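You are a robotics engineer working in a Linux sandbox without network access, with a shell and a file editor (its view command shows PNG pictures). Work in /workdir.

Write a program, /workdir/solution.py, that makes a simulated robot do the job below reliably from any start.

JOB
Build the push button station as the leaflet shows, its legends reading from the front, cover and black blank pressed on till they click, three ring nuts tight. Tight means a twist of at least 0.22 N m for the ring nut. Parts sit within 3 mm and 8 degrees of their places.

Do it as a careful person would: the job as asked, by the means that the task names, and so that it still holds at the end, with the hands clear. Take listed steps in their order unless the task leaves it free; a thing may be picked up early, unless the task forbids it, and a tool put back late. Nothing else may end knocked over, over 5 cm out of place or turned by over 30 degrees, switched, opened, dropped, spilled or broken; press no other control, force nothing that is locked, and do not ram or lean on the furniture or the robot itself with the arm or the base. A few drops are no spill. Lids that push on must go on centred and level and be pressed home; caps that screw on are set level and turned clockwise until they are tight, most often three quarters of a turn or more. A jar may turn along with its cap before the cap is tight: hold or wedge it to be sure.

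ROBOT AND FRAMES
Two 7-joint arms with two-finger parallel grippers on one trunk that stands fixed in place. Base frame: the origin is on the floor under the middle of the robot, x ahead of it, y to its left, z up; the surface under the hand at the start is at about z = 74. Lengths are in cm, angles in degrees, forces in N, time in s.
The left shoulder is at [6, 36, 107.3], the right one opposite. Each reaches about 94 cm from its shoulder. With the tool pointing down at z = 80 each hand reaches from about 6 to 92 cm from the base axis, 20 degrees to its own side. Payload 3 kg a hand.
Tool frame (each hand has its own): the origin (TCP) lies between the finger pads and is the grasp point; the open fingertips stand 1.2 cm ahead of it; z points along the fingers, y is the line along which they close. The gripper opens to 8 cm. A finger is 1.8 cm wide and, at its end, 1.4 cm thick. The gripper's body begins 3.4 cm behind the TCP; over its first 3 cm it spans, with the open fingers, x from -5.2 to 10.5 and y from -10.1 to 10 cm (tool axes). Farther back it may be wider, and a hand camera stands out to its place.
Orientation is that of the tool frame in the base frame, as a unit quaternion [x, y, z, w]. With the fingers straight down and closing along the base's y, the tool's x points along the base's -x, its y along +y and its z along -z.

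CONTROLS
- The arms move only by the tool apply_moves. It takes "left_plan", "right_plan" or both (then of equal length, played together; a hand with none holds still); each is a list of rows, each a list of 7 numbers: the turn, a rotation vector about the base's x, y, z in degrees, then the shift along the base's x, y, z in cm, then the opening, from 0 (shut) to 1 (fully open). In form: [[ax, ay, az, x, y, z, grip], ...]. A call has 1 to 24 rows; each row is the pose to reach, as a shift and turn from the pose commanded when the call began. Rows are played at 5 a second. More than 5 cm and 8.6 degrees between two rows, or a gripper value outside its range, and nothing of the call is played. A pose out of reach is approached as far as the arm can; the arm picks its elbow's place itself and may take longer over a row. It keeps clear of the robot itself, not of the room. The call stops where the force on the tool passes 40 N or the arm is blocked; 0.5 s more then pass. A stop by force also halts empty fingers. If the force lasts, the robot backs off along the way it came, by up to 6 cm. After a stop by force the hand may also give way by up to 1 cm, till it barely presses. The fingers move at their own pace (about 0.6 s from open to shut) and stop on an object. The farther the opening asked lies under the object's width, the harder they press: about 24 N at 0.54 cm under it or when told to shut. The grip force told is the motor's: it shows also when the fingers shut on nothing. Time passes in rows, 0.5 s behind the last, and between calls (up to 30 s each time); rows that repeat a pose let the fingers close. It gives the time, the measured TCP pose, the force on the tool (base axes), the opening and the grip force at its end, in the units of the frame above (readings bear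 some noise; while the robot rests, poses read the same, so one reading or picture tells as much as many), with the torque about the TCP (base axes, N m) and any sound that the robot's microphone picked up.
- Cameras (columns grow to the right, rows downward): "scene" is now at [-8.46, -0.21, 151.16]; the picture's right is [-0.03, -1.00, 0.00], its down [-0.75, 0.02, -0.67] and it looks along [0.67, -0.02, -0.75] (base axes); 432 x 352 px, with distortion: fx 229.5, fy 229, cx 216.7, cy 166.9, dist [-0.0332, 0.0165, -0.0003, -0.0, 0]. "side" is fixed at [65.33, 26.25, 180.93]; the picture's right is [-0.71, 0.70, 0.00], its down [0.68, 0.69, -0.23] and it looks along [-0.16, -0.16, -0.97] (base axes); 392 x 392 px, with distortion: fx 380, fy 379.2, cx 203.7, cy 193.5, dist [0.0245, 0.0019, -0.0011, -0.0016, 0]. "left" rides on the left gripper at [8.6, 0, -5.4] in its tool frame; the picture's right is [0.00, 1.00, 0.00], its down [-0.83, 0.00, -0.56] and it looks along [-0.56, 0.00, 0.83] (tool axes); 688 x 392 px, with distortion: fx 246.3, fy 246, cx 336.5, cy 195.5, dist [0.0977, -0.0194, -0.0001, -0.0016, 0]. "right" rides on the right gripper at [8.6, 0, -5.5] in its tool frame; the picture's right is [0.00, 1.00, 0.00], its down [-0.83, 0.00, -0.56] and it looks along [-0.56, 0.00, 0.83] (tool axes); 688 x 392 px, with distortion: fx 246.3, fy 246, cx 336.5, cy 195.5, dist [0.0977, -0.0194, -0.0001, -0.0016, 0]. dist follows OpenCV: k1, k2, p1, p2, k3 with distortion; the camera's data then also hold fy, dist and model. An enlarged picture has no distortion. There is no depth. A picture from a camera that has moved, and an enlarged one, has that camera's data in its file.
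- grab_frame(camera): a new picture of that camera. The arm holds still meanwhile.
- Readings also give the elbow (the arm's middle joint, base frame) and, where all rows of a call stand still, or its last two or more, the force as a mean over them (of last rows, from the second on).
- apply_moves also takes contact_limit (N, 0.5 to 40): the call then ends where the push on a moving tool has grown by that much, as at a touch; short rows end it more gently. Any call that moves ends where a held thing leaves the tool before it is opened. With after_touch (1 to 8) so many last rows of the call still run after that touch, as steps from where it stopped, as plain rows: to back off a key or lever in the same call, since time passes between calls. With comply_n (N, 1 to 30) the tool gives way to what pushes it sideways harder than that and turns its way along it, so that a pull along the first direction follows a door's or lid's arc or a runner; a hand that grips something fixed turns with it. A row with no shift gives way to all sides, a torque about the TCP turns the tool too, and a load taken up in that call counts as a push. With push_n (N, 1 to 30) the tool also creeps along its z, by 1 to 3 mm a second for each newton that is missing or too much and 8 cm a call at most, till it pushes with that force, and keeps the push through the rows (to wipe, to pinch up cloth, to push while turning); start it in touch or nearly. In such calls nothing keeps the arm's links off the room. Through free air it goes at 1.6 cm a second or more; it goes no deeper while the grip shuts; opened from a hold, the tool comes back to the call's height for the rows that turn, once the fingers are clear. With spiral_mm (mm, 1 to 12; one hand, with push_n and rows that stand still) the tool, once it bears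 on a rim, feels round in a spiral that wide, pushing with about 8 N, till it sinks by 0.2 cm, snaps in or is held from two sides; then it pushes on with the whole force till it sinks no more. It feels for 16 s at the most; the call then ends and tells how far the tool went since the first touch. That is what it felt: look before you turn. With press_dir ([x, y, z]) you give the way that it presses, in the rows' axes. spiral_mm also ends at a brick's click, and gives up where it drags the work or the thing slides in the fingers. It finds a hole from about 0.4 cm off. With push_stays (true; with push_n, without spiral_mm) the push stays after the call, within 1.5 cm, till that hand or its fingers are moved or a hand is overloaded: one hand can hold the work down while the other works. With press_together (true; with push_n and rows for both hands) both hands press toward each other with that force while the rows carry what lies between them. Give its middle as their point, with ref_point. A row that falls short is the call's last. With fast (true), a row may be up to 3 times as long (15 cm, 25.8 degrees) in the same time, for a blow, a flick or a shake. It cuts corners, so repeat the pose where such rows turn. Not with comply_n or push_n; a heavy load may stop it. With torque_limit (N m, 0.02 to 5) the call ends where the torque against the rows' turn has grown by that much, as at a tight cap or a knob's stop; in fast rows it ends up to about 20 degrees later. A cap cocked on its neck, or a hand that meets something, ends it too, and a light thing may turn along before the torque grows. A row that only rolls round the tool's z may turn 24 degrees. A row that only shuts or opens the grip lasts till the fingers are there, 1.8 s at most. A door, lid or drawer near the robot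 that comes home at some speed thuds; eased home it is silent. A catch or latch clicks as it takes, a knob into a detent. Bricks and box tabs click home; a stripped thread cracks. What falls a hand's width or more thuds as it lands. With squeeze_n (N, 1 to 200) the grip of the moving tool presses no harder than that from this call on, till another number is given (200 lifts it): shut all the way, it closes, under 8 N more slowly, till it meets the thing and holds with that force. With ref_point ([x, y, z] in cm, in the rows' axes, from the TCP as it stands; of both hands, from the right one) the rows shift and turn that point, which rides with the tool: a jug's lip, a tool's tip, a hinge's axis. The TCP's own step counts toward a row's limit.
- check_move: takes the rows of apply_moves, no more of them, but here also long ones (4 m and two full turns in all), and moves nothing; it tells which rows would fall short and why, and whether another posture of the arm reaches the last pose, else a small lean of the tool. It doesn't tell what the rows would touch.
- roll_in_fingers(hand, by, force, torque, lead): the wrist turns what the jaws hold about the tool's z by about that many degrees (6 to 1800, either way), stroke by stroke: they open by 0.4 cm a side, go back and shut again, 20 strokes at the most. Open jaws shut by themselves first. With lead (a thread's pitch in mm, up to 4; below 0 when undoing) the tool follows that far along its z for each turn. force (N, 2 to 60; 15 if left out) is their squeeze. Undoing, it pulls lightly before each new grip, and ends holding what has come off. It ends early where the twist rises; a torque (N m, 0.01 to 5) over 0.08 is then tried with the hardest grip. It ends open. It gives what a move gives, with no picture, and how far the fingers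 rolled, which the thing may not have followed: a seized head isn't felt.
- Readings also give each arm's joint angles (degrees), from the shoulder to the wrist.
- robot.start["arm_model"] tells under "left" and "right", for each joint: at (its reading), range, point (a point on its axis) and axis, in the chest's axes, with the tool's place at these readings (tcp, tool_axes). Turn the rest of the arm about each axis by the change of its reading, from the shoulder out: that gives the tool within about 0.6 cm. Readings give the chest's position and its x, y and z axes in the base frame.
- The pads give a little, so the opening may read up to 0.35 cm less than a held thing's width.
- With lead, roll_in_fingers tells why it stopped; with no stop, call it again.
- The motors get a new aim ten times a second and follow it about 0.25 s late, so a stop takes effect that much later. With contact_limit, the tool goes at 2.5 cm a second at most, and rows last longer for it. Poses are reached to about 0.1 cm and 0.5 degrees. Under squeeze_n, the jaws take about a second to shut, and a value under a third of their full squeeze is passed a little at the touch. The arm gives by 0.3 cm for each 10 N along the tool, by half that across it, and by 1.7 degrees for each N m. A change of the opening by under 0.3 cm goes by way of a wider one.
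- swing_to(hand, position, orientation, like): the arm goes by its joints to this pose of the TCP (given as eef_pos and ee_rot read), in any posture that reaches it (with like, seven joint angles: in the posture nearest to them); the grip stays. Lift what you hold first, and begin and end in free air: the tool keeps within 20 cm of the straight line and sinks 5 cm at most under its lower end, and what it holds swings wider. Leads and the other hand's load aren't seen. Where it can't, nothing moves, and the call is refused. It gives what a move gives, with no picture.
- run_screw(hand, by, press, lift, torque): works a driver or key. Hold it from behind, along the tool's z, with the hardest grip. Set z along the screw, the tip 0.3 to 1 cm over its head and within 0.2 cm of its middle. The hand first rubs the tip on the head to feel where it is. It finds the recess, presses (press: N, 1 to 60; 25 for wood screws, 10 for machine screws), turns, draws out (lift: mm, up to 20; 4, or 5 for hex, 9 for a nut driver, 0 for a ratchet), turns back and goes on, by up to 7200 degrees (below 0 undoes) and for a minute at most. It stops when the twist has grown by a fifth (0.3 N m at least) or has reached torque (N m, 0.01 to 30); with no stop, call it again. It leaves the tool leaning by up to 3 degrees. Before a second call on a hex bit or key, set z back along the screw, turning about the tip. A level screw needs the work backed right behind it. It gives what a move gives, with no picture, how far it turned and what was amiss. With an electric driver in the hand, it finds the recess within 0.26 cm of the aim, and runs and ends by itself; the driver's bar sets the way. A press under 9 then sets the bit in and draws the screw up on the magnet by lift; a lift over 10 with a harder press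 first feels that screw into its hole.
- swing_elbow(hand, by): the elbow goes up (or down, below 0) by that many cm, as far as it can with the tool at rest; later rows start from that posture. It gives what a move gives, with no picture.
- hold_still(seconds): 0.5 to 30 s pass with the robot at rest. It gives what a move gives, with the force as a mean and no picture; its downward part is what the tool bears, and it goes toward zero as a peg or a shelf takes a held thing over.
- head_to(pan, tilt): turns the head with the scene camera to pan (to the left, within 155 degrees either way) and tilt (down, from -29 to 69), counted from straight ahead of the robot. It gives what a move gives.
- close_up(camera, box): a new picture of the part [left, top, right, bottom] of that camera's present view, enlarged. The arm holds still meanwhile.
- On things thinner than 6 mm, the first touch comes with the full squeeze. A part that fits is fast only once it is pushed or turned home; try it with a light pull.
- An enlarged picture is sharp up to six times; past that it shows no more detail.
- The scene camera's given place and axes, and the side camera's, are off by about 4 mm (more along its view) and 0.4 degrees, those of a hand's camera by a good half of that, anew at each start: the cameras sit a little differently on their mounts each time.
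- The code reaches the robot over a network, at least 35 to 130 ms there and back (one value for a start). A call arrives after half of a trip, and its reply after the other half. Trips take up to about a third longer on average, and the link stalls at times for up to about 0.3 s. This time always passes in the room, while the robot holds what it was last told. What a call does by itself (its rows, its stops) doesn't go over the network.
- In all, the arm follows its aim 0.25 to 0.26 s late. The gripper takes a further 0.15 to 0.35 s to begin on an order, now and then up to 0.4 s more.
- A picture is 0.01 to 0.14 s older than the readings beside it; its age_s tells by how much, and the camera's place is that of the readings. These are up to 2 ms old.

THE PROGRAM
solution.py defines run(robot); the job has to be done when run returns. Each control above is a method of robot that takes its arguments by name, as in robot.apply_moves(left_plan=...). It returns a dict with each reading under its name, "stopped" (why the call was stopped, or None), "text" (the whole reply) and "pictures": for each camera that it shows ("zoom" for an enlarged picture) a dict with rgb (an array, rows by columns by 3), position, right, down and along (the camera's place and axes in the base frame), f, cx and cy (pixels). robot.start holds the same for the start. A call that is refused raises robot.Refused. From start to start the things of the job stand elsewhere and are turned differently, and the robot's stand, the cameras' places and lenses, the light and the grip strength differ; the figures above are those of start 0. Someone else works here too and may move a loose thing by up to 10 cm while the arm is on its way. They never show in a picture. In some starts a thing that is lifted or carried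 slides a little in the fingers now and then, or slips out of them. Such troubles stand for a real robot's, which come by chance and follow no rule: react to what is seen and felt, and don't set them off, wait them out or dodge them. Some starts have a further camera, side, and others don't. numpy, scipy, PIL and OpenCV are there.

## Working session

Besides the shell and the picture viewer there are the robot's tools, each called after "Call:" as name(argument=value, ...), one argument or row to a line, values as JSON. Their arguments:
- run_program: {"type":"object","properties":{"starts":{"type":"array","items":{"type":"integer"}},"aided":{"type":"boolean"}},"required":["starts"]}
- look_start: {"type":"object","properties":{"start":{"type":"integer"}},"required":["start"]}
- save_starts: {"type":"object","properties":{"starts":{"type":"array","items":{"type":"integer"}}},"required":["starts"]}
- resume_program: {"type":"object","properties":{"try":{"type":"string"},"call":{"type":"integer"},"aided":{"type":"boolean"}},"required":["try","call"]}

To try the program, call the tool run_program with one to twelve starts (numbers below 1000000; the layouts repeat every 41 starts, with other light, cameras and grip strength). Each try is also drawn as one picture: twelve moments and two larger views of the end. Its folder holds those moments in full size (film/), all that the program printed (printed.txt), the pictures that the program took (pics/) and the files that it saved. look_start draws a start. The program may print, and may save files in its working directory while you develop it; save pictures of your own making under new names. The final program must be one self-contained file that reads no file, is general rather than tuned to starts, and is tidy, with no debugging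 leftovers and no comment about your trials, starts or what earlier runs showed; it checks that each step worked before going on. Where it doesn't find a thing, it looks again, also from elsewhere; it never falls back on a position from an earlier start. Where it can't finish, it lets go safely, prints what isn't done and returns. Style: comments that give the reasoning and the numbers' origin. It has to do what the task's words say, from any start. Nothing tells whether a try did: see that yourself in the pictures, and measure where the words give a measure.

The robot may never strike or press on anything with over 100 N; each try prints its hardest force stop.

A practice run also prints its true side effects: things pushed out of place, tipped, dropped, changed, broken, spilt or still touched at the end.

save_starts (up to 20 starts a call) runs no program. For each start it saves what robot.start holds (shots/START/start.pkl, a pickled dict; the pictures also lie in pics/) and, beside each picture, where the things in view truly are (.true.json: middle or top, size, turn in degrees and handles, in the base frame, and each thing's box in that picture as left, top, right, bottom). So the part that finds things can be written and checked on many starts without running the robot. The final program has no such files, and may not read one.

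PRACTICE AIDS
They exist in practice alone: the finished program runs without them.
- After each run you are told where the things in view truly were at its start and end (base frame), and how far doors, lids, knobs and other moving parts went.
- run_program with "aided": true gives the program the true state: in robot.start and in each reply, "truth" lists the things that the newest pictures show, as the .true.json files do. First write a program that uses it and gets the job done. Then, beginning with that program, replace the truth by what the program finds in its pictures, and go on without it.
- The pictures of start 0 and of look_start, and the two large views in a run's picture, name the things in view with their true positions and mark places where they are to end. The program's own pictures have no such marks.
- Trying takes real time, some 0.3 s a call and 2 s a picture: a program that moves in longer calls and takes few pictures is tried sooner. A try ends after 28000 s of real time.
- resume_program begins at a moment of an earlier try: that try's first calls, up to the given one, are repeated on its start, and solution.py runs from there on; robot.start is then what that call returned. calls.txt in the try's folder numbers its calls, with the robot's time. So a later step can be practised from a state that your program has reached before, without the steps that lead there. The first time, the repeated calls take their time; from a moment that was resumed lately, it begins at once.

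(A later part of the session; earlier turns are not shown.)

```bash
cd /workdir && ls && wc -l src/*.py && ls runs 2>/dev/null | tail -5; cat build.py
```

```text
build.py
dbg.py
dev.py
ed.py
lg.sh
mont.py
old
pics
pics.py
py
reg.py
runs
shots
show.py
slides.py
slips.py
solution.py
src
start0
t.py
tmp
tq.py
tq2.py
tr.py
tune.py
vis.py
    17 src/a_head.py
   207 src/b_geom.py
   139 src/c_parts.py
   273 src/d_vision.py
   247 src/e_find.py
   217 src/f_arm.py
   369 src/g_cell.py
   507 src/h_job.py
   148 src/z_dev.py
  2124 total
031_start47
031_start50
031_start53
031_start58
031_start8
"""build.py [final] | [until=N] [resume=path] [exp=file] [drop=name:rows,...]"""
import sys,glob,pickle
a=dict(x.split('=') if '=' in x else (x,1) for x in sys.argv[1:])
src='\n'.join(open(f).read().rstrip('\n')+'\n' for f in sorted(glob.glob('/workdir/src/[a-y]_*.py')))
if 'final' not in a:
    res=st=None
    if 'resume' in a:
        res=open(a['resume'],'rb').read()
        s=pickle.load(open('/workdir/shots/0/start.pkl','rb'))
        st=pickle.dumps(dict(arm_model=s['arm_model'],pictures={k:{**v,'rgb':v['rgb'][...,:0]} for k,v in s['pictures'].items()}))
    src+=f"\nUNTIL={int(a.get('until',0))}\nDROP={float(a.get('drop',0))}\nRESUME={res!r}\nSTART={st!r}\n"+open('/workdir/src/z_dev.py').read()
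    if 'exp' in a: src+='\n'+open(a['exp']).read()
open('/workdir/solution.py','w').write(src)
compile(src,'solution.py','exec'); print(len(src.splitlines()),'lines')
```

```bash
cd /workdir && cat src/h_job.py
```

```text
# ---------------------------------------------------------------- the job

# goal: the part's pose, or None to turn it over. turn: that in its seat, or None for a stop on the way.
Plan = namedtuple('Plan', 'arm grasp width goal turn')

CAUGHT = ('cover', 'blank')         # held by catches, which take at about 5 N
FASTENED = (*CAUGHT, 'nut')
TIGHT, FIRM = 0.25, 0.31            # least and wanted twist: 0.22 is asked for, and the sensor errs by 0.02
GENTLE = 10                         # a squeeze under which the fingers slip over a nut's corners at about 0.2 N m


def off_the_board(tools):
    """These poses, raised till the fingertips clear the board, and a price for how far the part then falls."""
    drop = np.maximum(BOARD + 0.1 - fingers(6).lowest(tools), 0)
    tools = at(tools, tools[..., :3, 3] + drop[..., None] * (0, 0, 1))
    return tools, np.where((drop < 1.2) & (HAND.lowest(tools) > BOARD + 0.4), 4 * drop, np.inf)


class Job(Cell):
    def __init__(self, robot):
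        super().__init__(robot)
        self.missed = []            # tool poses at which a grasp has failed
        self.setbacks = Counter()

    def prepare(self):
        self.survey()
        surveyed = self.places.get('box')
        for arm in self.arms:
            self.persist(self.calibrate, arm)
        if surveyed is not None and gap(surveyed, self.places['box'])[0] < 3:
            self.head_error = (surveyed - self.places['box'])[:3, 3] * (1, 1, 0)
            self.clutter -= self.head_error
            for name in self.places.keys() - {'box'}:
                self.places[name] = pose(-self.head_error) @ self.places[name]

    def persist(self, step, subject):
        """Tries a step till it works, or its subject has had a dozen setbacks."""
        while True:
            try:
                return step(subject)
            except Setback as setback:
                print('Setback:', setback)
                self.strayed.add(subject)
                self.setbacks[subject] += 1
                self.free_hands()
                if self.setbacks[subject] >= 12:
                    raise
            if subject in SEATS:
                with suppress(Setback):
                    self.recheck()

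    def free_hands(self):
        """Puts a held part down, and draws the hands back."""
        for arm in self.arms:
            for _ in range(3):
                with suppress(Setback):
                    if arm.held and arm.contortion > 100:
                        self.straighten(arm, at(DOWN, (45, 20 * arm.sign, OVER_ALL + 16)))
                    if arm.held:
                        self.put_down(arm)
            while arm.lost:
                name, T = arm.lost.popitem()
                self.places[name] = at(upright(T), (*T[:2, 3], BOARD))
            if not arm.opening:
                arm.open(arm.width + 1)
            if fingers(8).lowest(arm.tool) < OVER_ALL:
                arm.follow(arm.route(arm.tool, raised(backed(arm.tool, 3), 3), step=1), contact_limit=15)

    def fit(self, name):
        """Brings a part to its seat, by way of the board if no one grasp suits both places."""
        for _ in range(5):
            looker, views = self.locate(name)
            kind = SHAPES[name].kind
            if not self.on_seat(name, 1):
                self.engaged.discard(name)
            if kind not in FASTENED and self.on_seat(name, 0.3) and self.sits(name, looker):
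                return
            # Operators in doubt come first, as soon as this part is off the station.
            hinders = self.suspects and not self.on_seat(name, 1)
            if hinders and not self.touches_station(name):
                return self.take_back()
            self.see_neighbours(name, views[0])
            plan = self.choose(name, looker, self.places['box'][:3, 3] if hinders else None)
            if not plan:
                self.make_room(name)
                continue
            stays = name in self.engaged or kind in FASTENED and self.on_seat(name, 0.3)
            self.grip(name, plan, views)
            if plan.turn is not None:
                if not stays:
                    self.insert(name, plan)
                self.fasten(name, plan.arm)
                if not self.sits(name, plan.arm):
                    raise Setback(f'the {name} does not sit in its seat')
                return
            if plan.goal is None:
                self.strayed.add(name)
                self.put_down(self.hand_over(plan.arm))
            else:
                self.put_down(plan.arm, plan.goal)
        raise Setback(f'the {name} gets no nearer to its seat')

    def touches_station(self, name):
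        points = apply(inv(self.places['box']) @ self.places[name], SHAPES[name].points)
        return station_shape(self.built).distance(points).min() < 0.5

    def take_back(self):
        """Counts the operators in doubt as loose parts again."""
        self.places.update({name: self.seat(name) for name in self.suspects})
        self.built = tuple(name for name in self.built if name not in self.suspects)
        self.strayed |= self.suspects
        self.suspects = set()

    def make_room(self, name):
        """For a part that no hand can get at: moves the nearest loose one away, else drags it into the open."""
        T = self.places[name]
        away = {other: SHAPES[other].distance(apply(inv(self.places[other]) @ T, SHAPES[name].middle))
                for other in self.places.keys() & SEATS.keys() - self.engaged - {name}}
        for other in sorted(away, key=away.get):
            if away[other] < (10 if SHAPES[other].kind == 'operator' else 5):
                looker, views = self.locate(other)
                if (plan := self.choose(other, looker, T[:3, 3])) and plan.goal is not None:
                    self.grip(other, plan, views)
                    return self.put_down(plan.arm, plan.goal)
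        if SHAPES[name].lowest(T) > BOARD + 0.5:
            raise Setback(f'found no way to take the {name}')
        return self.drag(name)

    # ------------------------------------------------------------ planning

    def choose(self, name, looker, shun=None):
        """The arm, grasp and goal that cost least and that the robot says it can reach, if any.

        With a place to shun, the part is only to be moved away from there.
        """
        shape, T = SHAPES[name], self.places[name]
        how, exact = HANDLING[shape.kind], grasps(shape)
        turns = spin(np.arange(how.turns) * 360 / how.turns)
        seats = self.seat(name) @ turns
        # At the seat the camera best looks across the box.
        at_seat = (np.where(tilt(exact.poses @ DOWN) < how.slant + 1, 0, np.inf)[:, None]
                   + 1.5 * abs((turns @ exact.poses[:, None])[..., 1, 0]))
        picks = self.picks(name, exact, looker)
        plan = None if shun is not None else self.best_plan(name, exact, picks, seats, at_seat, how.stop + 0.3, turns)
        if plan or name in self.engaged:
            return plan
        # A stop is as good as the next step from it: to the seat, or else onto the part's foot.
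        stops, costs = self.stops(name, T, shun)
        tools, onward = stops @ exact.poses[:, None], []
        for arm in self.arms:
            then = np.minimum((at_seat + arm.effort(seats @ exact.poses[:, None])).min(1),
                              np.where(tilt(exact.poses @ DOWN) < 56, 12, np.inf))
            onward.append(np.where(HAND.lowest(tools) > BOARD + 0.4, arm.effort(tools) + (exact.prices + then)[:, None], np.inf))
        costs = costs + np.minimum(np.min(onward, axis=(0, 1)), 30)
        plan = self.best_plan(name, exact, picks, stops, costs[None], 0.3)
        if not plan:
            rough = pinches(shape)
            picks = self.picks(name, rough, looker)
            plan = self.best_plan(name, rough, picks, stops, costs[None], 0.3)
            if not plan and tilt(T) > 100:
                plan = self.best_plan(name, rough, picks, raised(T, 3)[None], np.zeros((1, 1)), 0)
                return plan and plan._replace(goal=None)
        return plan

    def picks(self, name, holds, looker):
        """For each arm, the price of taking the part in each of these ways."""
        shape, T = SHAPES[name], self.places[name]
        tools, points, floor = T @ holds.poses, self.obstacles(name), min(shape.lowest(T), BOARD)
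        possible = (HAND.lowest(tools) > BOARD) & (fingers(6).lowest(tools) > floor - 0.5) & (tilt(tools @ DOWN) < 75)
        picks = {}
        for arm in self.arms:
            prices = holds.prices + np.maximum(arm.effort(tools), arm.effort(backed(tools, 5))) + (arm is not looker)
            picks[arm], usable = np.full(len(prices), np.inf), np.flatnonzero(possible & (prices < np.inf))
            for k in usable[np.argsort(prices[usable])]:
                misses = sum(np.less(gap(tools[k], miss), (1.2, 25)).all() for miss in self.missed)
                if misses < 2 and (picks[arm] < np.inf).sum() < 100:
                    picks[arm][k] = prices[k] + 15 * misses + self.crowding(arm, tools[k], holds.widths[k] + 1.2, points, floor)
        return picks

    def best_plan(self, name, holds, picks, goals, costs, height, turns=None):
        """costs: for each hold and goal. height: at which over its goal the part is let go."""
        points, options = self.obstacles(name), []
        for arm in self.arms:
            usable = np.flatnonzero(picks[arm] < np.inf)
            tools, drop = off_the_board(raised(goals @ holds.poses[usable, None], height))
            total = (picks[arm][:, None] + costs)[usable] + drop + arm.effort(raised(tools, 3))
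            options += [(total[k, j], arm, usable[k], j, tools[k, j]) for k in range(len(usable)) for j in np.argsort(total[k])[:12]]
        options = [(cost + self.crowding(arm, place, holds.widths[k] + 1, points), arm, k, j, place)
                   for cost, arm, k, j, place in cheapest(options, 300)]
        refusals = Counter()
        for _, arm, k, j, place in cheapest(options, 300):
            pick = self.places[name] @ holds.poses[k]
            if refusals[arm, k] < 2 and refusals.total() < 40:
                if self.reaches(arm, raised(pick, 7), pick, raised(pick, 7), raised(place, 5), place):
                    return Plan(arm, holds.poses[k], holds.widths[k], goals[j], None if turns is None else turns[j])
                refusals[arm, k] += 1
        return None

    def stops(self, name, T, shun=None):
        """Poses on the bare board in which the part, now at T, can be let go, and a price for each."""
        shape = SHAPES[name]
        ways = [(np.eye(4), 0)] + [(pose(turn=np.multiply(axis, angle)), 1 + angle / 10) for angle in HANDLING[shape.kind].tilts
                                   for axis in ((1, 0, 0), (-1, 0, 0), (0, 1, 0), (0, -1, 0))]
        if shape.kind == 'operator' and tilt(T) > 30:
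            # One that can't be stood up from where it lies is first laid where there is room.
            ways += [(pose(turn=(0, 90, 0)) @ spin(angle), 8) for angle in (0, 90, 180, 270)]
        spots = PLAN[::5, ::5][(self.vacant & self.bench)[::5, ::5]]
        spots = (pose(np.c_[spots, np.zeros(len(spots))])[:, None] @ spin(np.arange(0, 360, 30))).reshape(-1, 4, 4)
        near, found = spatial.cKDTree(self.obstacles(name)[:, :2]), []
        for attitude, price in ways:
            poses = raised(spots @ attitude, BOARD - shape.lowest(attitude))
            foot = apply(poses, shape.points[::len(shape.points) // 30 + 1])
            room = near.query(foot[..., :2], distance_upper_bound=8)[0].min(1)
            costs = price + norm(poses[:, :2, 3] - T[:2, 3], axis=1) / 15 + np.maximum(6 - room, 0)
            if shun is not None:
                costs += np.maximum(16 - norm(poses[:, :2, 3] - shun[:2], axis=1), 0)
            usable = np.flatnonzero(on_plan(self.vacant, foot).all(1) & (room > 2))
            usable = usable[np.argsort(costs[usable])[:150 if price else 400]]
            found.append((poses[usable], costs[usable]))
        return map(np.concatenate, zip(*found))

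    def nearest_stop(self, arm):
        """Where to put the held part down; at worst where it lay."""
        points = self.obstacles()
        stops, costs = self.stops(arm.held, arm.tool @ arm.in_hand)
        tools, drop = off_the_board(raised(stops @ inv(arm.in_hand), 0.3))
        costs = costs + drop + arm.effort(tools) + abs(arm.roll(tools) - arm.roll(arm.tool)) / 60
        options = [(cost + self.crowding(arm, T, arm.width + 1, points), T, stop)
                   for cost, T, stop in cheapest(zip(costs, tools, stops), 100)]
        return next((stop for _, T, stop in cheapest(options, 20) if arm.can_follow(raised(T, 3), T)), self.places[arm.held])

    # ------------------------------------------------------------ taking and putting down

    def grip(self, name, plan, views):
        arm, shape, T = plan.arm, SHAPES[name], self.places[name]
        arm.opening = plan.width + 1.2
        self.travel(arm, backed(T @ plan.grasp, 6.5))
        view = arm.picture(apply(T, shape.corners))
        view.blockers = view.hand + self.things(name)
        if len(visible_edges(shape, T, view)) > 40 and measure(shape, T, [view], (0.3, 0.3, 0.3, 3, 3, 4))[1] < SEEN:
            raise Setback(f'the {name} is no longer where it was')
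        # Most likely it stands level, on the table, on the board or on rails.
        levels = np.array([TABLE, BOARD, BOARD + RAILS.get(shape.kind, 0), self.seat(name)[2, 3]][:3 + int(self.on_seat(name, 1))])
        level = at(upright(T), (*T[:2, 3], levels[abs(levels - T[2, 3]).argmin()]))
        likely = (level, (0.3, 0.3, 0.005, 0.01, 0.01, 4)) if np.less(gap(T, level), (0.6, 8)).all() else (T, (0.1, 0.1, 0.1, 2, 2, 2))
        T, _ = best_fit(shape, [T], [*views, view], likely, (0.3, 0.3, 0.3, 4, 4, 4))
        self.places[name], tool = T, T @ plan.grasp
        if shape.kind == 'plate' and by_legend(shape, T, [*views, view]) is not T:
            raise Setback(f'the {name} lies the other way up')
        self.missed.append(tool)
        arm.move(backed(tool, 3.5))
        if arm.feel(tool, 0.4, 4) > 0.25:
            raise Setback(f'a finger met something on the way to the {name}')
        arm.settle(tool, 0.08)
        if fingers(8).lowest(tool) < shape.lowest(T) + 0.1 < BOARD + 0.3:
            # A plate flat on the bench is thinner than the camera's error, so the bench is felt for.
            arm.feel(raised(tool, -0.4), 0.06, 2)
        self.take(name, arm, inv(plan.grasp), plan.width)
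        arm.in_hand = at(inv(arm.tool) @ T, (inv(arm.tool) @ T)[:3, 3] * (1, 0, 1) + arm.in_hand[:3, 3] * (0, 1, 0))      # the fingers centre it
        self.missed.pop()

    def take(self, name, arm, in_hand, width):
        arm.shut()
        if not max(width - 0.45, 0.08) < arm.width < width + 0.3:
            raise Setback(f'the fingers shut to {arm.width:.1f} cm on the {name}')
        arm.held, arm.in_hand = name, in_hand

    def lift(self, arm):
        if arm.feel(raised(arm.tool, 2.5), 0.5, 8) > 0.3:
            name = arm.held
            self.missed.append(arm.tool)
            self.let_go(arm, 0.6)
            raise Setback(f'the {name} is caught on something')

    def hand_over(self, giver):
        """Passes an upturned part to the other hand, which can hold it the right way up; gives that arm."""
        name, taker, holds = giver.held, self.arms[giver is self.arms[0]], grasps(SHAPES[giver.held])
        own = np.r_[fingers(round(giver.width, 1)).fine_skin[:, :3], HAND.points]
        takes = [(price, G, width) for G, width, price in zip(giver.in_hand @ holds.poses, holds.widths, holds.prices) if G[2, 2] < -0.6
                 and min(part.distance(apply(inv(G), own)).min() for part in (HAND, fingers(width), fingers(width + 1.2))) > 0.15]
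        # The hands meet side on, high enough for their bodies to clear all that stands on the bench.
        meetings = [pose((x, 0, OVER_ALL + 12)) @ spin(yaw) @ pose(turn=(-lean * giver.sign, 0, 0)) @ DOWN @ spin(roll)
                    for x in (45, 55) for yaw in (-20, 0, 20) for lean in (75, 90) for roll in range(0, 360, 45)]
        options = [(price + giver.effort(T) + taker.effort(T @ G), T, G, width) for T in meetings for price, G, width in takes]
        self.lift(giver)
        for _, T, G, width in cheapest(options, 40):
            if self.reaches(giver, T) and taker.can_follow(backed(T @ G, 12)):
                break
        else:
            raise Setback(f'the hands cannot meet to turn the {name} over')
        self.travel(giver, T)
        taker.opening = width + 1.2
        self.travel(taker, backed(giver.tool @ G, 12))
        taker.move(backed(giver.tool @ G, 3))
        if taker.feel(giver.tool @ G, 0.4, 4) > 0.25:
            raise Setback(f'a finger met something on the way to the {name}')
        taker.settle(giver.tool @ G, 0.08)
        self.take(name, taker, inv(G) @ giver.in_hand, width)
        self.let_go(giver, 0.6)
        for arm in (giver, taker):
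            arm.follow(arm.route(arm.tool, backed(arm.tool, 9)))
        self.park(giver)
        return taker

    def touch(self, name, point):
        """Sets the fingertips down on this point of a part, from whichever side has room; gives the arm."""
        turned = attitudes((-20, 0, 20, 35, 50))[2]
        tools = at(turned, point - 1.2 * turned[:, :3, 2])
        tools[:, 2, 3] += point[2] + 0.3 - fingers(0.5).lowest(tools)
        for arm in self.arms:
            arm.opening = 0.5
        arm, T = self.go_over([(cost, arm, T) for arm in self.arms for cost, T in zip(arm.effort(tools), tools)], 0.5, 3, name)
        arm.feel(raised(T, 0.4), 0.5, 3)
        arm.settle(raised(T, 0.4), 0.08)
        arm.feel(raised(T, -0.9), 0.12, 3)
        return arm

    def drag(self, name):
        """Slides a part out into the open under the fingertips: rubber grips it better than the board does."""
        shape, T = SHAPES[name], self.places[name]
        points, near = apply(T, shape.points), spatial.cKDTree(self.obstacles(name)[:, :2])

        def openness(shift):
            gaps = np.minimum(near.query((points + shift)[:, :2])[0], 4)
            return gaps.min() + gaps.mean() + 2 * on_plan(self.vacant, T[:3, 3] + shift)

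        way = max(spin(np.arange(0, 360, 15))[:, :3, 0], key=lambda way: sum(openness(far * way) for far in range(1, 8)))
        arm = self.touch(name, np.r_[apply(T, shape.middle)[:2], points[:, 2].max()])
        arm.play(arm.route(arm.tool, pose(6 * way) @ arm.tool, step=0.4), push_n=4, press_dir=[0, 0, -1])
        self.places[name] = pose(6 * way) @ T
        arm.move(raised(arm.tool, 4), step=1)

    def see_held(self, arm, view):
        """Measures the part in the fingers. It can slide along the pads and turn about their axis."""
        shape, T = SHAPES[arm.held], view.tool @ arm.in_hand
        view.blockers = view.hand[:1] + self.things()
        turn = 2.5 if shape.kind == 'operator' else 0.5         # a round barrel has no flats to line it up
        slid = [raised(T, -by) for by in ((0.3, 1.4) if shape.kind == 'operator' else (0.3,))]
        T, quality = best_fit(shape, slid, [view], (T, (0.1, 0.04, 0.015, 0.2, 0.2, turn)), (0.4, 0.05, 0.4, 1, 6, turn), view.tool)
        if quality < 1.7 * SEEN:
            raise Setback(f'the {arm.held} is not to be made out in the fingers')
        arm.in_hand, view.hand[1] = inv(view.tool) @ T, (shape, T)

    def put_down(self, arm, goal=None):
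        name, goal = arm.held, self.nearest_stop(arm) if goal is None else goal
        self.lift(arm)
        self.carry(arm, raised(goal @ inv(arm.in_hand), 2.5))
        arm.feel(raised(goal @ inv(arm.in_hand), -1.2), 0.25, 3)
        T = arm.tool @ arm.in_hand
        self.places[name] = T if tilt(T) > 60 else at(upright(T), (*T[:2, 3], BOARD))
        self.let_go(arm, 0.6)

    def let_go(self, arm, by):
        arm.open(arm.width + 0.1 + 2 * by)
        arm.follow(arm.route(arm.tool, backed(arm.tool, 3.5), step=0.7))
        arm.move(backed(arm.tool, 3), rest=3)

    # ------------------------------------------------------------ fitting

    def aim(self, name, plan):
        """The tool's pose with the part in its seat. Both are measured in one picture, so its errors cancel."""
        arm, kind = plan.arm, SHAPES[name].kind
        # The cover would hide the box, so it is looked at from beside it.
        side = np.sign((inv(self.seat(name)) @ self.places[name])[0, 3])
        offset = pose((9 * side * (kind == 'cover'), 0, HANDLING[kind].hover))
        for _ in range(4):
            hover = self.seat(name) @ offset @ plan.turn @ inv(arm.in_hand)
            self.carry(arm, hover)
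            view = arm.picture(np.r_[apply(arm.tool @ arm.in_hand, SHAPES[name].corners), apply(self.seat(name), SHAPES[name].corners)])
            self.see_held(arm, view)
            if not self.see_station(view):
                self.locate('box', [arm])
            elif gap(hover, self.seat(name) @ offset @ plan.turn @ inv(arm.in_hand))[0] < 1:
                break
        else:
            raise Setback('the station is not to be seen from over it')
        seat = self.seat(name)
        if kind in ('plate', 'nut'):
            # An operator has 0.13 cm of play, twice that of the part that goes over its barrel.
            operator = name.replace(kind, 'operator')
            view.blockers = view.hand + self.things(operator)
            T, quality = measure(SHAPES[operator], self.seat(operator), [view], (0.08, 0.08, 0.02, 0.3, 0.3, 0.01))
            if quality > SEEN:
                seat = pose((apply(T, (0, 0, 5.8)) - self.seat(operator)[:3, 3]) * (1, 1, 0)) @ seat
        return seat @ plan.turn @ inv(arm.in_hand)

    def lower(self, arm, goal, how):
        """Feels the part down into its close fit; true if it went in."""
        arm.move(at(goal, (*goal[:2, 3], arm.tool[2, 3])))
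        if arm.feel(raised(goal, how.entry + 0.3), 0.4, 4) > 0.3:
            return False
        arm.settle(raised(goal, how.entry + 0.3), 0.03)
        bottom = raised(goal, how.stop - 0.15)
        arm.feel(bottom, 0.12, 4)
        # Caught on the rim, it mostly slides in under a light push. A spiral would drag a part that has.
        for options in ({}, dict(spiral_mm=2)):
            if arm.tool[2, 3] - bottom[2, 3] > 0.55:
                arm.press(5, **options)
        return arm.tool[2, 3] - bottom[2, 3] < 0.55

    def insert(self, name, plan):
        arm, how = plan.arm, HANDLING[SHAPES[name].kind]
        self.lift(arm)
        for _ in range(3):
            goal = self.aim(name, plan)
            if self.lower(arm, goal, how):
                self.places[name] = goal @ arm.in_hand
                return
            arm.move(raised(arm.tool, how.entry + 1.5), step=0.8)
        raise Setback(f'the {name} does not go in')

    def fasten(self, name, arm):
        """Screws or presses the part home, if it is one of those, and lets go."""
        kind = SHAPES[name].kind
        if kind == 'nut':
            arm.press(4)
            self.engaged.add(name)
            self.screw(name, arm)
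        for force in {'cover': (6, 12, 20), 'blank': (6,)}.get(kind, ()):
            if self.robot.catches <= CAUGHT.index(kind):
                arm.press(force, 10)
        if kind in CAUGHT and self.robot.catches > CAUGHT.index(kind):
            self.engaged.add(name)
        self.let_go(arm, 0.6 if kind == 'nut' else 0.35)

    def screw(self, name, arm):
        """Runs the held nut down in half turns, about three whole ones, and tightens it where the twist rises."""
        # Each new grip is on the nut's axis, with the fingertips 0.4 cm over the plate.
        axis = np.r_[(arm.tool @ arm.in_hand)[:2, 3], self.seat(name)[2, 3] + 1.62]
        arm.held = None
        for _ in range(14):
            # The thread's pitch is 0.15 cm. The tool sinks a little faster, so that it never pulls.
            angle = np.clip(100 - arm.wound, 5, 176)
            free = arm.turn(angle, 7.5, axis, 0.22 * angle / 360, squeeze_n=GENTLE, torque_limit=0.1)
            if (not free or arm.twist > 0.1) and self.tighten(arm, axis):
                return
            arm.open(5.2)
            arm.roll_back(axis)
            arm.shut(GENTLE)
            if abs(arm.width - 3.8) > 0.45:
                raise Setback(f'the fingers shut to {arm.width:.1f} cm on the {name}')
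        raise Setback(f'the {name} did not get tight')

    @staticmethod
    def tighten(arm, axis):
        """Turns a seated nut on with the full grip, till it is firm or forces the fingers open; true if it is tight.

        The twist grows by about 0.012 N m a degree. Single readings scatter by 0.05, so four are averaged.
        """
        arm.shut()
        twists, best = [0, 0, 0], 0
        while len(twists) < 30 and best < FIRM and arm.width < arm.span + 0.15:
            arm.turn(1.5, 1.5, axis)
            twists.append(arm.twist)
            best = max(best, np.mean(twists[-4:]))
        return best > TIGHT

    def latch(self, subject):
        """Taps on the cover and the blank while a catch is open. Fingers that grip, or over 10 N, can spring the blank's."""
        caught = [other for other in reversed(CAUGHT) if other in self.built]
        for other, force in [(other, force) for force in (6, 10) for other in caught]:
            if self.robot.catches < len(caught):
                arm = self.touch(other, apply(self.seat(other), (0, 0, SHAPES[other].corners[:, 2].max())))
                arm.press(force, 8)
                arm.move(raised(arm.tool, 4), step=0.7, rest=3)
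        if self.robot.catches < len(caught):
            raise Setback(f'no click from {subject} of the {" and the ".join(caught)}')

    def sits(self, name, arm):
        """Looks whether the part sits in its seat. One view tells depth badly, so doubt calls for more."""
        shape, views = SHAPES[name], []
        turn = 20 if shape is NUT else 3
        for yaw in (None, 75, -75):
            if views:
                self.go_and_face([arm], self.seat(name)[:3, 3], 16, yaw_and_lean(views[0].tool)[0] + yaw)
            views.append(arm.picture(apply(self.seat(name), shape.corners * (1, 1, 1) + 5 * unit(shape.corners * (1, 1, 0)))))
            if not self.see_station(views[-1]):
                raise Setback('the station is not where it was')
            views[-1].blockers = views[-1].hand + self.things(name)
            seated = at(upright(self.places[name]), self.seat(name)[:3, 3])
            T, quality = best_fit(shape, [seated], views, (seated, (0.1, 0.1, 0.05, 0.5, 0.5, turn)), (0.2, 0.2, 0.6, 6, 6, turn))
            if quality > 1.5 * SEEN and gap(T, seated)[0] < 0.25 and tilt(T) < 4:
                del self.places[name]
                self.built += (name,)
                self.strayed.discard(name)
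                if name == 'cover':
                    self.suspects = set()
                return True
        self.places[name] = T
        return False


def run(robot):
    job = Job(robot)
    try:
        job.prepare()
        while name := next((name for name in SEATS if name not in job.built), None):
            job.persist(job.fit, name)
            job.persist(job.latch, 'the catches')
    except Setback as reason:
        print('Gave up:', reason)
    for arm in job.arms:
        with suppress(Setback):
            job.park(arm)
    missing = [name for name in SEATS if name not in job.built]
    print('Not done: ' + ', '.join(missing) if missing else 'The station is built.')
```

```bash
cd /workdir && cat src/a_head.py src/f_arm.py
```

```text
"""Builds the push button station: operators, cover, legend plates, ring nuts, blank.

Every part is described as a few prisms. The same description serves to find
the part by its colours, to measure its pose by its edges (on the bench and in
the fingers) and to keep the hand clear of it. Lengths are in cm, angles in
degrees, forces in N, torques in N m; a pose is a 4 x 4 matrix.
"""
from collections import Counter, namedtuple
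from contextlib import suppress
from functools import cached_property, lru_cache
from itertools import product

import cv2
import numpy as np
from scipy import ndimage, spatial
from scipy.spatial.transform import Rotation


# ---------------------------------------------------------------- arms

class Setback(Exception):
    """A step did not work out: the hand is freed, and the part is looked for and tried again."""


class Link:
    """The robot, and a count of the catches that are shut: one more at each snap, one less at each pop."""

    def __init__(self, robot):
        self.robot, self.start, self.catches = robot, robot.start, 0

    def __getattr__(self, name):
        def call(**arguments):
            try:
                reply = getattr(self.robot, name)(**arguments)
            except self.robot.Refused as refusal:
                raise Setback(f'{name} was refused: {refusal}') from refusal
            heard = str(reply.get('heard'))
            self.catches += heard.count('snap') - heard.count('pop')
            return reply
        return call


def yaw_and_lean(T):
    """A tool's orientation as a turn about the vertical and the lean (a rotation vector) after it."""
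    lean = unit(np.cross((0, 0, -1), T[..., :3, 2])) * tilt(T @ DOWN)[..., None]
    return heading(pose(turn=-lean) @ T @ DOWN), lean


def backed(T, by):
    """The tool's pose drawn back along its fingers."""
    return T @ pose((0, 0, -by))


class Arm:
    def __init__(self, robot, side):
        self.robot, self.side, self.reading = robot, side, robot.start
        self.sign = 1 if side == 'left' else -1
        self.shoulder = np.add(robot.start['chest position'], robot.start['arm_model'][side]['point'][0])
        self.rest = at(DOWN, self.shoulder + (23, 27 * self.sign, -2))      # out of the head camera's view
        self.opening = 8.0
        self.held, self.in_hand = None, None        # the part's name, and its pose in the tool frame
        self.span = 0.0                             # the opening at which it was gripped
        self.lost = {}                              # parts that slipped out, and where
        self.lens = robot.start['pictures'][side]
        self.mount = inv(self.tool) @ camera_pose(self.lens)
        self.correction = np.eye(4)                 # how the camera really sits on its mount

    @property
    def tool(self):
        return pose(self.reading[self.side + '_eef_pos'],
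                    Rotation.from_quat(self.reading[self.side + '_ee_rot']).as_rotvec(degrees=True))

    @property
    def width(self):
        return self.reading[self.side + '_gripper_width']

    @property
    def twist(self):
        return self.reading[self.side + '_ft_torque'][2]

    @property
    def joints(self):
        return np.array(self.reading[self.side + '_joint angles'])

    @property
    def wound(self):
        """How far the last joint is rolled clockwise from the middle of its range."""
        return -self.sign * self.joints[6]

    @property
    def contortion(self):
        """How far upper arm or forearm is rolled; under 45 degrees in a plain posture with the tool down."""
        return abs(self.joints[[2, 4]]).max()

    def wrist(self, T):
        """The middle of the wrist: by the arm's model 20.7 cm behind the TCP, 8.8 cm toward the shoulder."""
        behind = backed(T, 20.7)[..., :3, 3]
        inward = unit((self.shoulder - behind) * (1, 1, 0))
        return behind + 8.8 * (pose(turn=yaw_and_lean(T)[1])[..., :3, :3] @ inward[..., None])[..., 0]

    def mid_yaw(self, T):
        """The yaw at which the last joint is in the middle of its range, 164 degrees from each end."""
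        out = backed(T, 20.7)[..., :3, 3] - self.shoulder
        return np.degrees(np.arctan2(out[..., 1], out[..., 0])) - 45 * self.sign

    def roll(self, T):
        return wrapped(yaw_and_lean(T)[0] - self.mid_yaw(T))

    def effort(self, T):
        """How awkward these poses are. The arm is straight at 71 cm from shoulder to wrist."""
        stretch, roll = norm(self.wrist(T) - self.shoulder, axis=-1), abs(self.roll(T))
        effort = np.maximum(abs(stretch - 47) - 15, 0) / 3 + (roll / 100) ** 3 + tilt(T @ DOWN) / 12
        return np.where((stretch > 70.5) | (stretch < 22) | (roll > 162), np.inf, effort)

    def route(self, *poses, step=4.4, turn=7.6, least=0):
        """Rows from the first pose through the others, in arcs round the shoulder and the way that the last joint can."""
        keys, path = [], []
        for T in poses:
            x, y, z = T[:3, 3] - self.shoulder
            keys.append(np.r_[np.arctan2(y, x), np.hypot(x, y), z, yaw_and_lean(T)[1], self.mid_yaw(T) + self.roll(T)])
        for a, b in zip(keys, keys[1:]):
            d = b - a
            length = norm(d[:3] * (max(a[1], b[1]), 1, 1))
            rows = int(np.ceil(max(length / step, (norm(d[3:6]) + abs(d[6])) / turn, least) - 1e-3))
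            path += [pose(self.shoulder + (k[1] * np.cos(k[0]), k[1] * np.sin(k[0]), k[2]), k[3:6]) @ spin(k[6]) @ DOWN
                     for k in np.linspace(a, b, rows + 1)[1:]]
        return path or [poses[-1]]

    def plan(self, path):
        tool = self.tool
        return {self.side + '_plan': [[*map(float, turn_between(tool, T)), *map(float, T[:3, 3] - tool[:3, 3]),
                                       self.opening / 8] for T in path]}

    def can_follow(self, *poses):
        routes = (self.route(self.tool, *poses, step=step, turn=1.5 * step) for step in (15, 25, 60))
        try:
            reply = self.robot.check_move(**self.plan(next((rows for rows in routes if len(rows) <= 24), poses)))
        except Setback:
            return False
        return self.side + ' hand would fall short' not in reply

    def play(self, path, **options):
        """One call; true if it ran to its end."""
        self.reading = self.robot.apply_moves(**self.plan(path), **options)
        if self.held and self.width < self.span / 2:
            name, self.held = self.held, None
            self.lost[name] = self.tool @ self.in_hand
            raise Setback(f'the {name} slipped out of the fingers')
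        if self.held and self.width < self.span - 0.3:
            if abs(self.width - 2.3) < 0.2 and SHAPES[self.held].kind == 'operator':
                self.in_hand = self.in_hand @ pose((0, 0, -2.2))        # it hangs by its cap
            self.span = self.width
            raise Setback(f'the {self.held} has slid in the fingers')
        return not self.reading['stopped']

    def follow(self, path, **options):
        """Plays the path call by call, as long as the arm keeps up with it."""
        return all(np.less(gap(self.tool, path[k]), (4.95, 8.55)).all() and self.play(path[k:k + 24], **options)
                   for k in range(0, len(path), 24))

    def move(self, *poses, step=4.4, rest=1):
        """A move through free air. Before a picture the arm needs about 4 rows to come to rest."""
        path = self.route(self.tool, *poses, step=step)
        self.follow(path + path[-1:] * rest)
        distance, angle = gap(self.tool, poses[-1])
        if distance > 1.2 or angle > 5:
            raise Setback(f'the {self.side} arm stopped {distance:.1f} cm and {angle:.0f} degrees short')

    def settle(self, goal, within=0.04):
        """Rows count from the pose last commanded, so asking again for what is missing takes up the error."""
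        for _ in range(5):
            off = (goal - self.tool)[:3, 3]
            if norm(off * (1, 1, 0.5)) < within and gap(self.tool, goal)[1] < 0.7:
                break
            aim = nudged(self.tool, 0.7 * np.r_[off, turn_between(self.tool, goal)])
            self.play(self.route(self.tool, aim) + [aim])

    def feel(self, goal, step, limit):
        """Goes toward the goal; gives the distance that is left if it meets something, else 0."""
        start = self.tool
        if self.follow(self.route(start, goal, step=step), contact_limit=limit):
            return 0.0
        return (goal - self.tool)[:3, 3] @ unit((goal - start)[:3, 3])

    def press(self, force, rows=6, **options):
        self.play([self.tool] * rows, push_n=force, press_dir=[0, 0, -1], **options)

    def turn(self, angle, step, about, sink=0.0, **options):
        """Turns the tool clockwise round the vertical through a point; true if nothing stopped it."""
        shares = np.linspace(0, 1, int(np.ceil(angle / step)) + 1)[1:]
        return self.play(pose(about - np.outer(shares, (0, 0, sink))) @ spin(-angle * shares) @ pose(-about) @ self.tool,
                         **options)

    def roll_back(self, place):
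        """Rolls the last joint far back, 0.6 cm over this place and by whole flats of a nut, and comes down on it."""
        angle = 45 * round((-85 - self.wound) / 45)
        rows = at(self.tool, place + (0, 0, 0.6)) @ spin(angle * np.clip(np.arange(-1, 13) / 11, 0, 1))
        if not self.play([*rows, at(rows[-1], place), at(rows[-1], place)], torque_limit=0.2):
            raise Setback('a finger caught on something beside the nut')
        self.settle(at(spin(yaw_and_lean(self.tool)[0]) @ DOWN, place), 0.08)

    def swing(self, goal):
        """Goes to the goal by the joints, into a plain posture: rows alone can wind joints up to their ends."""
        x, y, _ = goal[:3, 3] - self.shoulder
        bearing = -self.sign * np.degrees(np.arctan2(y, x))
        self.reading = self.robot.swing_to(hand=self.side, position=goal[:3, 3].tolist(),
                                           orientation=Rotation.from_matrix(goal[:3, :3]).as_quat().tolist(),
                                           like=[bearing, -25, 0, 140, 0, 65, bearing])

    def open(self, opening):
        self.held, self.opening = None, min(opening, 8.0)
        self.play([self.tool])

    def shut(self, force=200):
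        self.opening = 0.0
        self.play([self.tool], squeeze_n=force)
        self.span = self.width

    def picture(self, points=None):
        """An undistorted picture of the whole view or, enlarged, of the part that holds these points."""
        size = np.array(self.lens['rgb'].shape[1::-1])
        middle, half = size / 2, size / 2
        if points is not None:
            local = apply(inv(self.tool @ self.mount), points)
            uv = (self.lens['cx'], self.lens['cy']) + self.lens['f'] * local[:, :2] / np.maximum(local[:, 2:], 1)
            half = half * np.clip(((np.ptp(uv, axis=0) + 50) / size).max(), 0.3, 1)
            middle = np.clip((uv.min(0) + uv.max(0)) / 2, half, size - half)
        reply = self.robot.close_up(camera=self.side, box=[float(v) for v in (*(middle - half), *(middle + half))])
        view = View(reply['pictures']['zoom'], self.correction)
        view.tool = view.given @ inv(self.mount)
        view.hand = [(fingers(round(self.width, 1)), view.tool)]
        if self.held:
            view.hand.append((SHAPES[self.held], view.tool @ self.in_hand))
        return view
```

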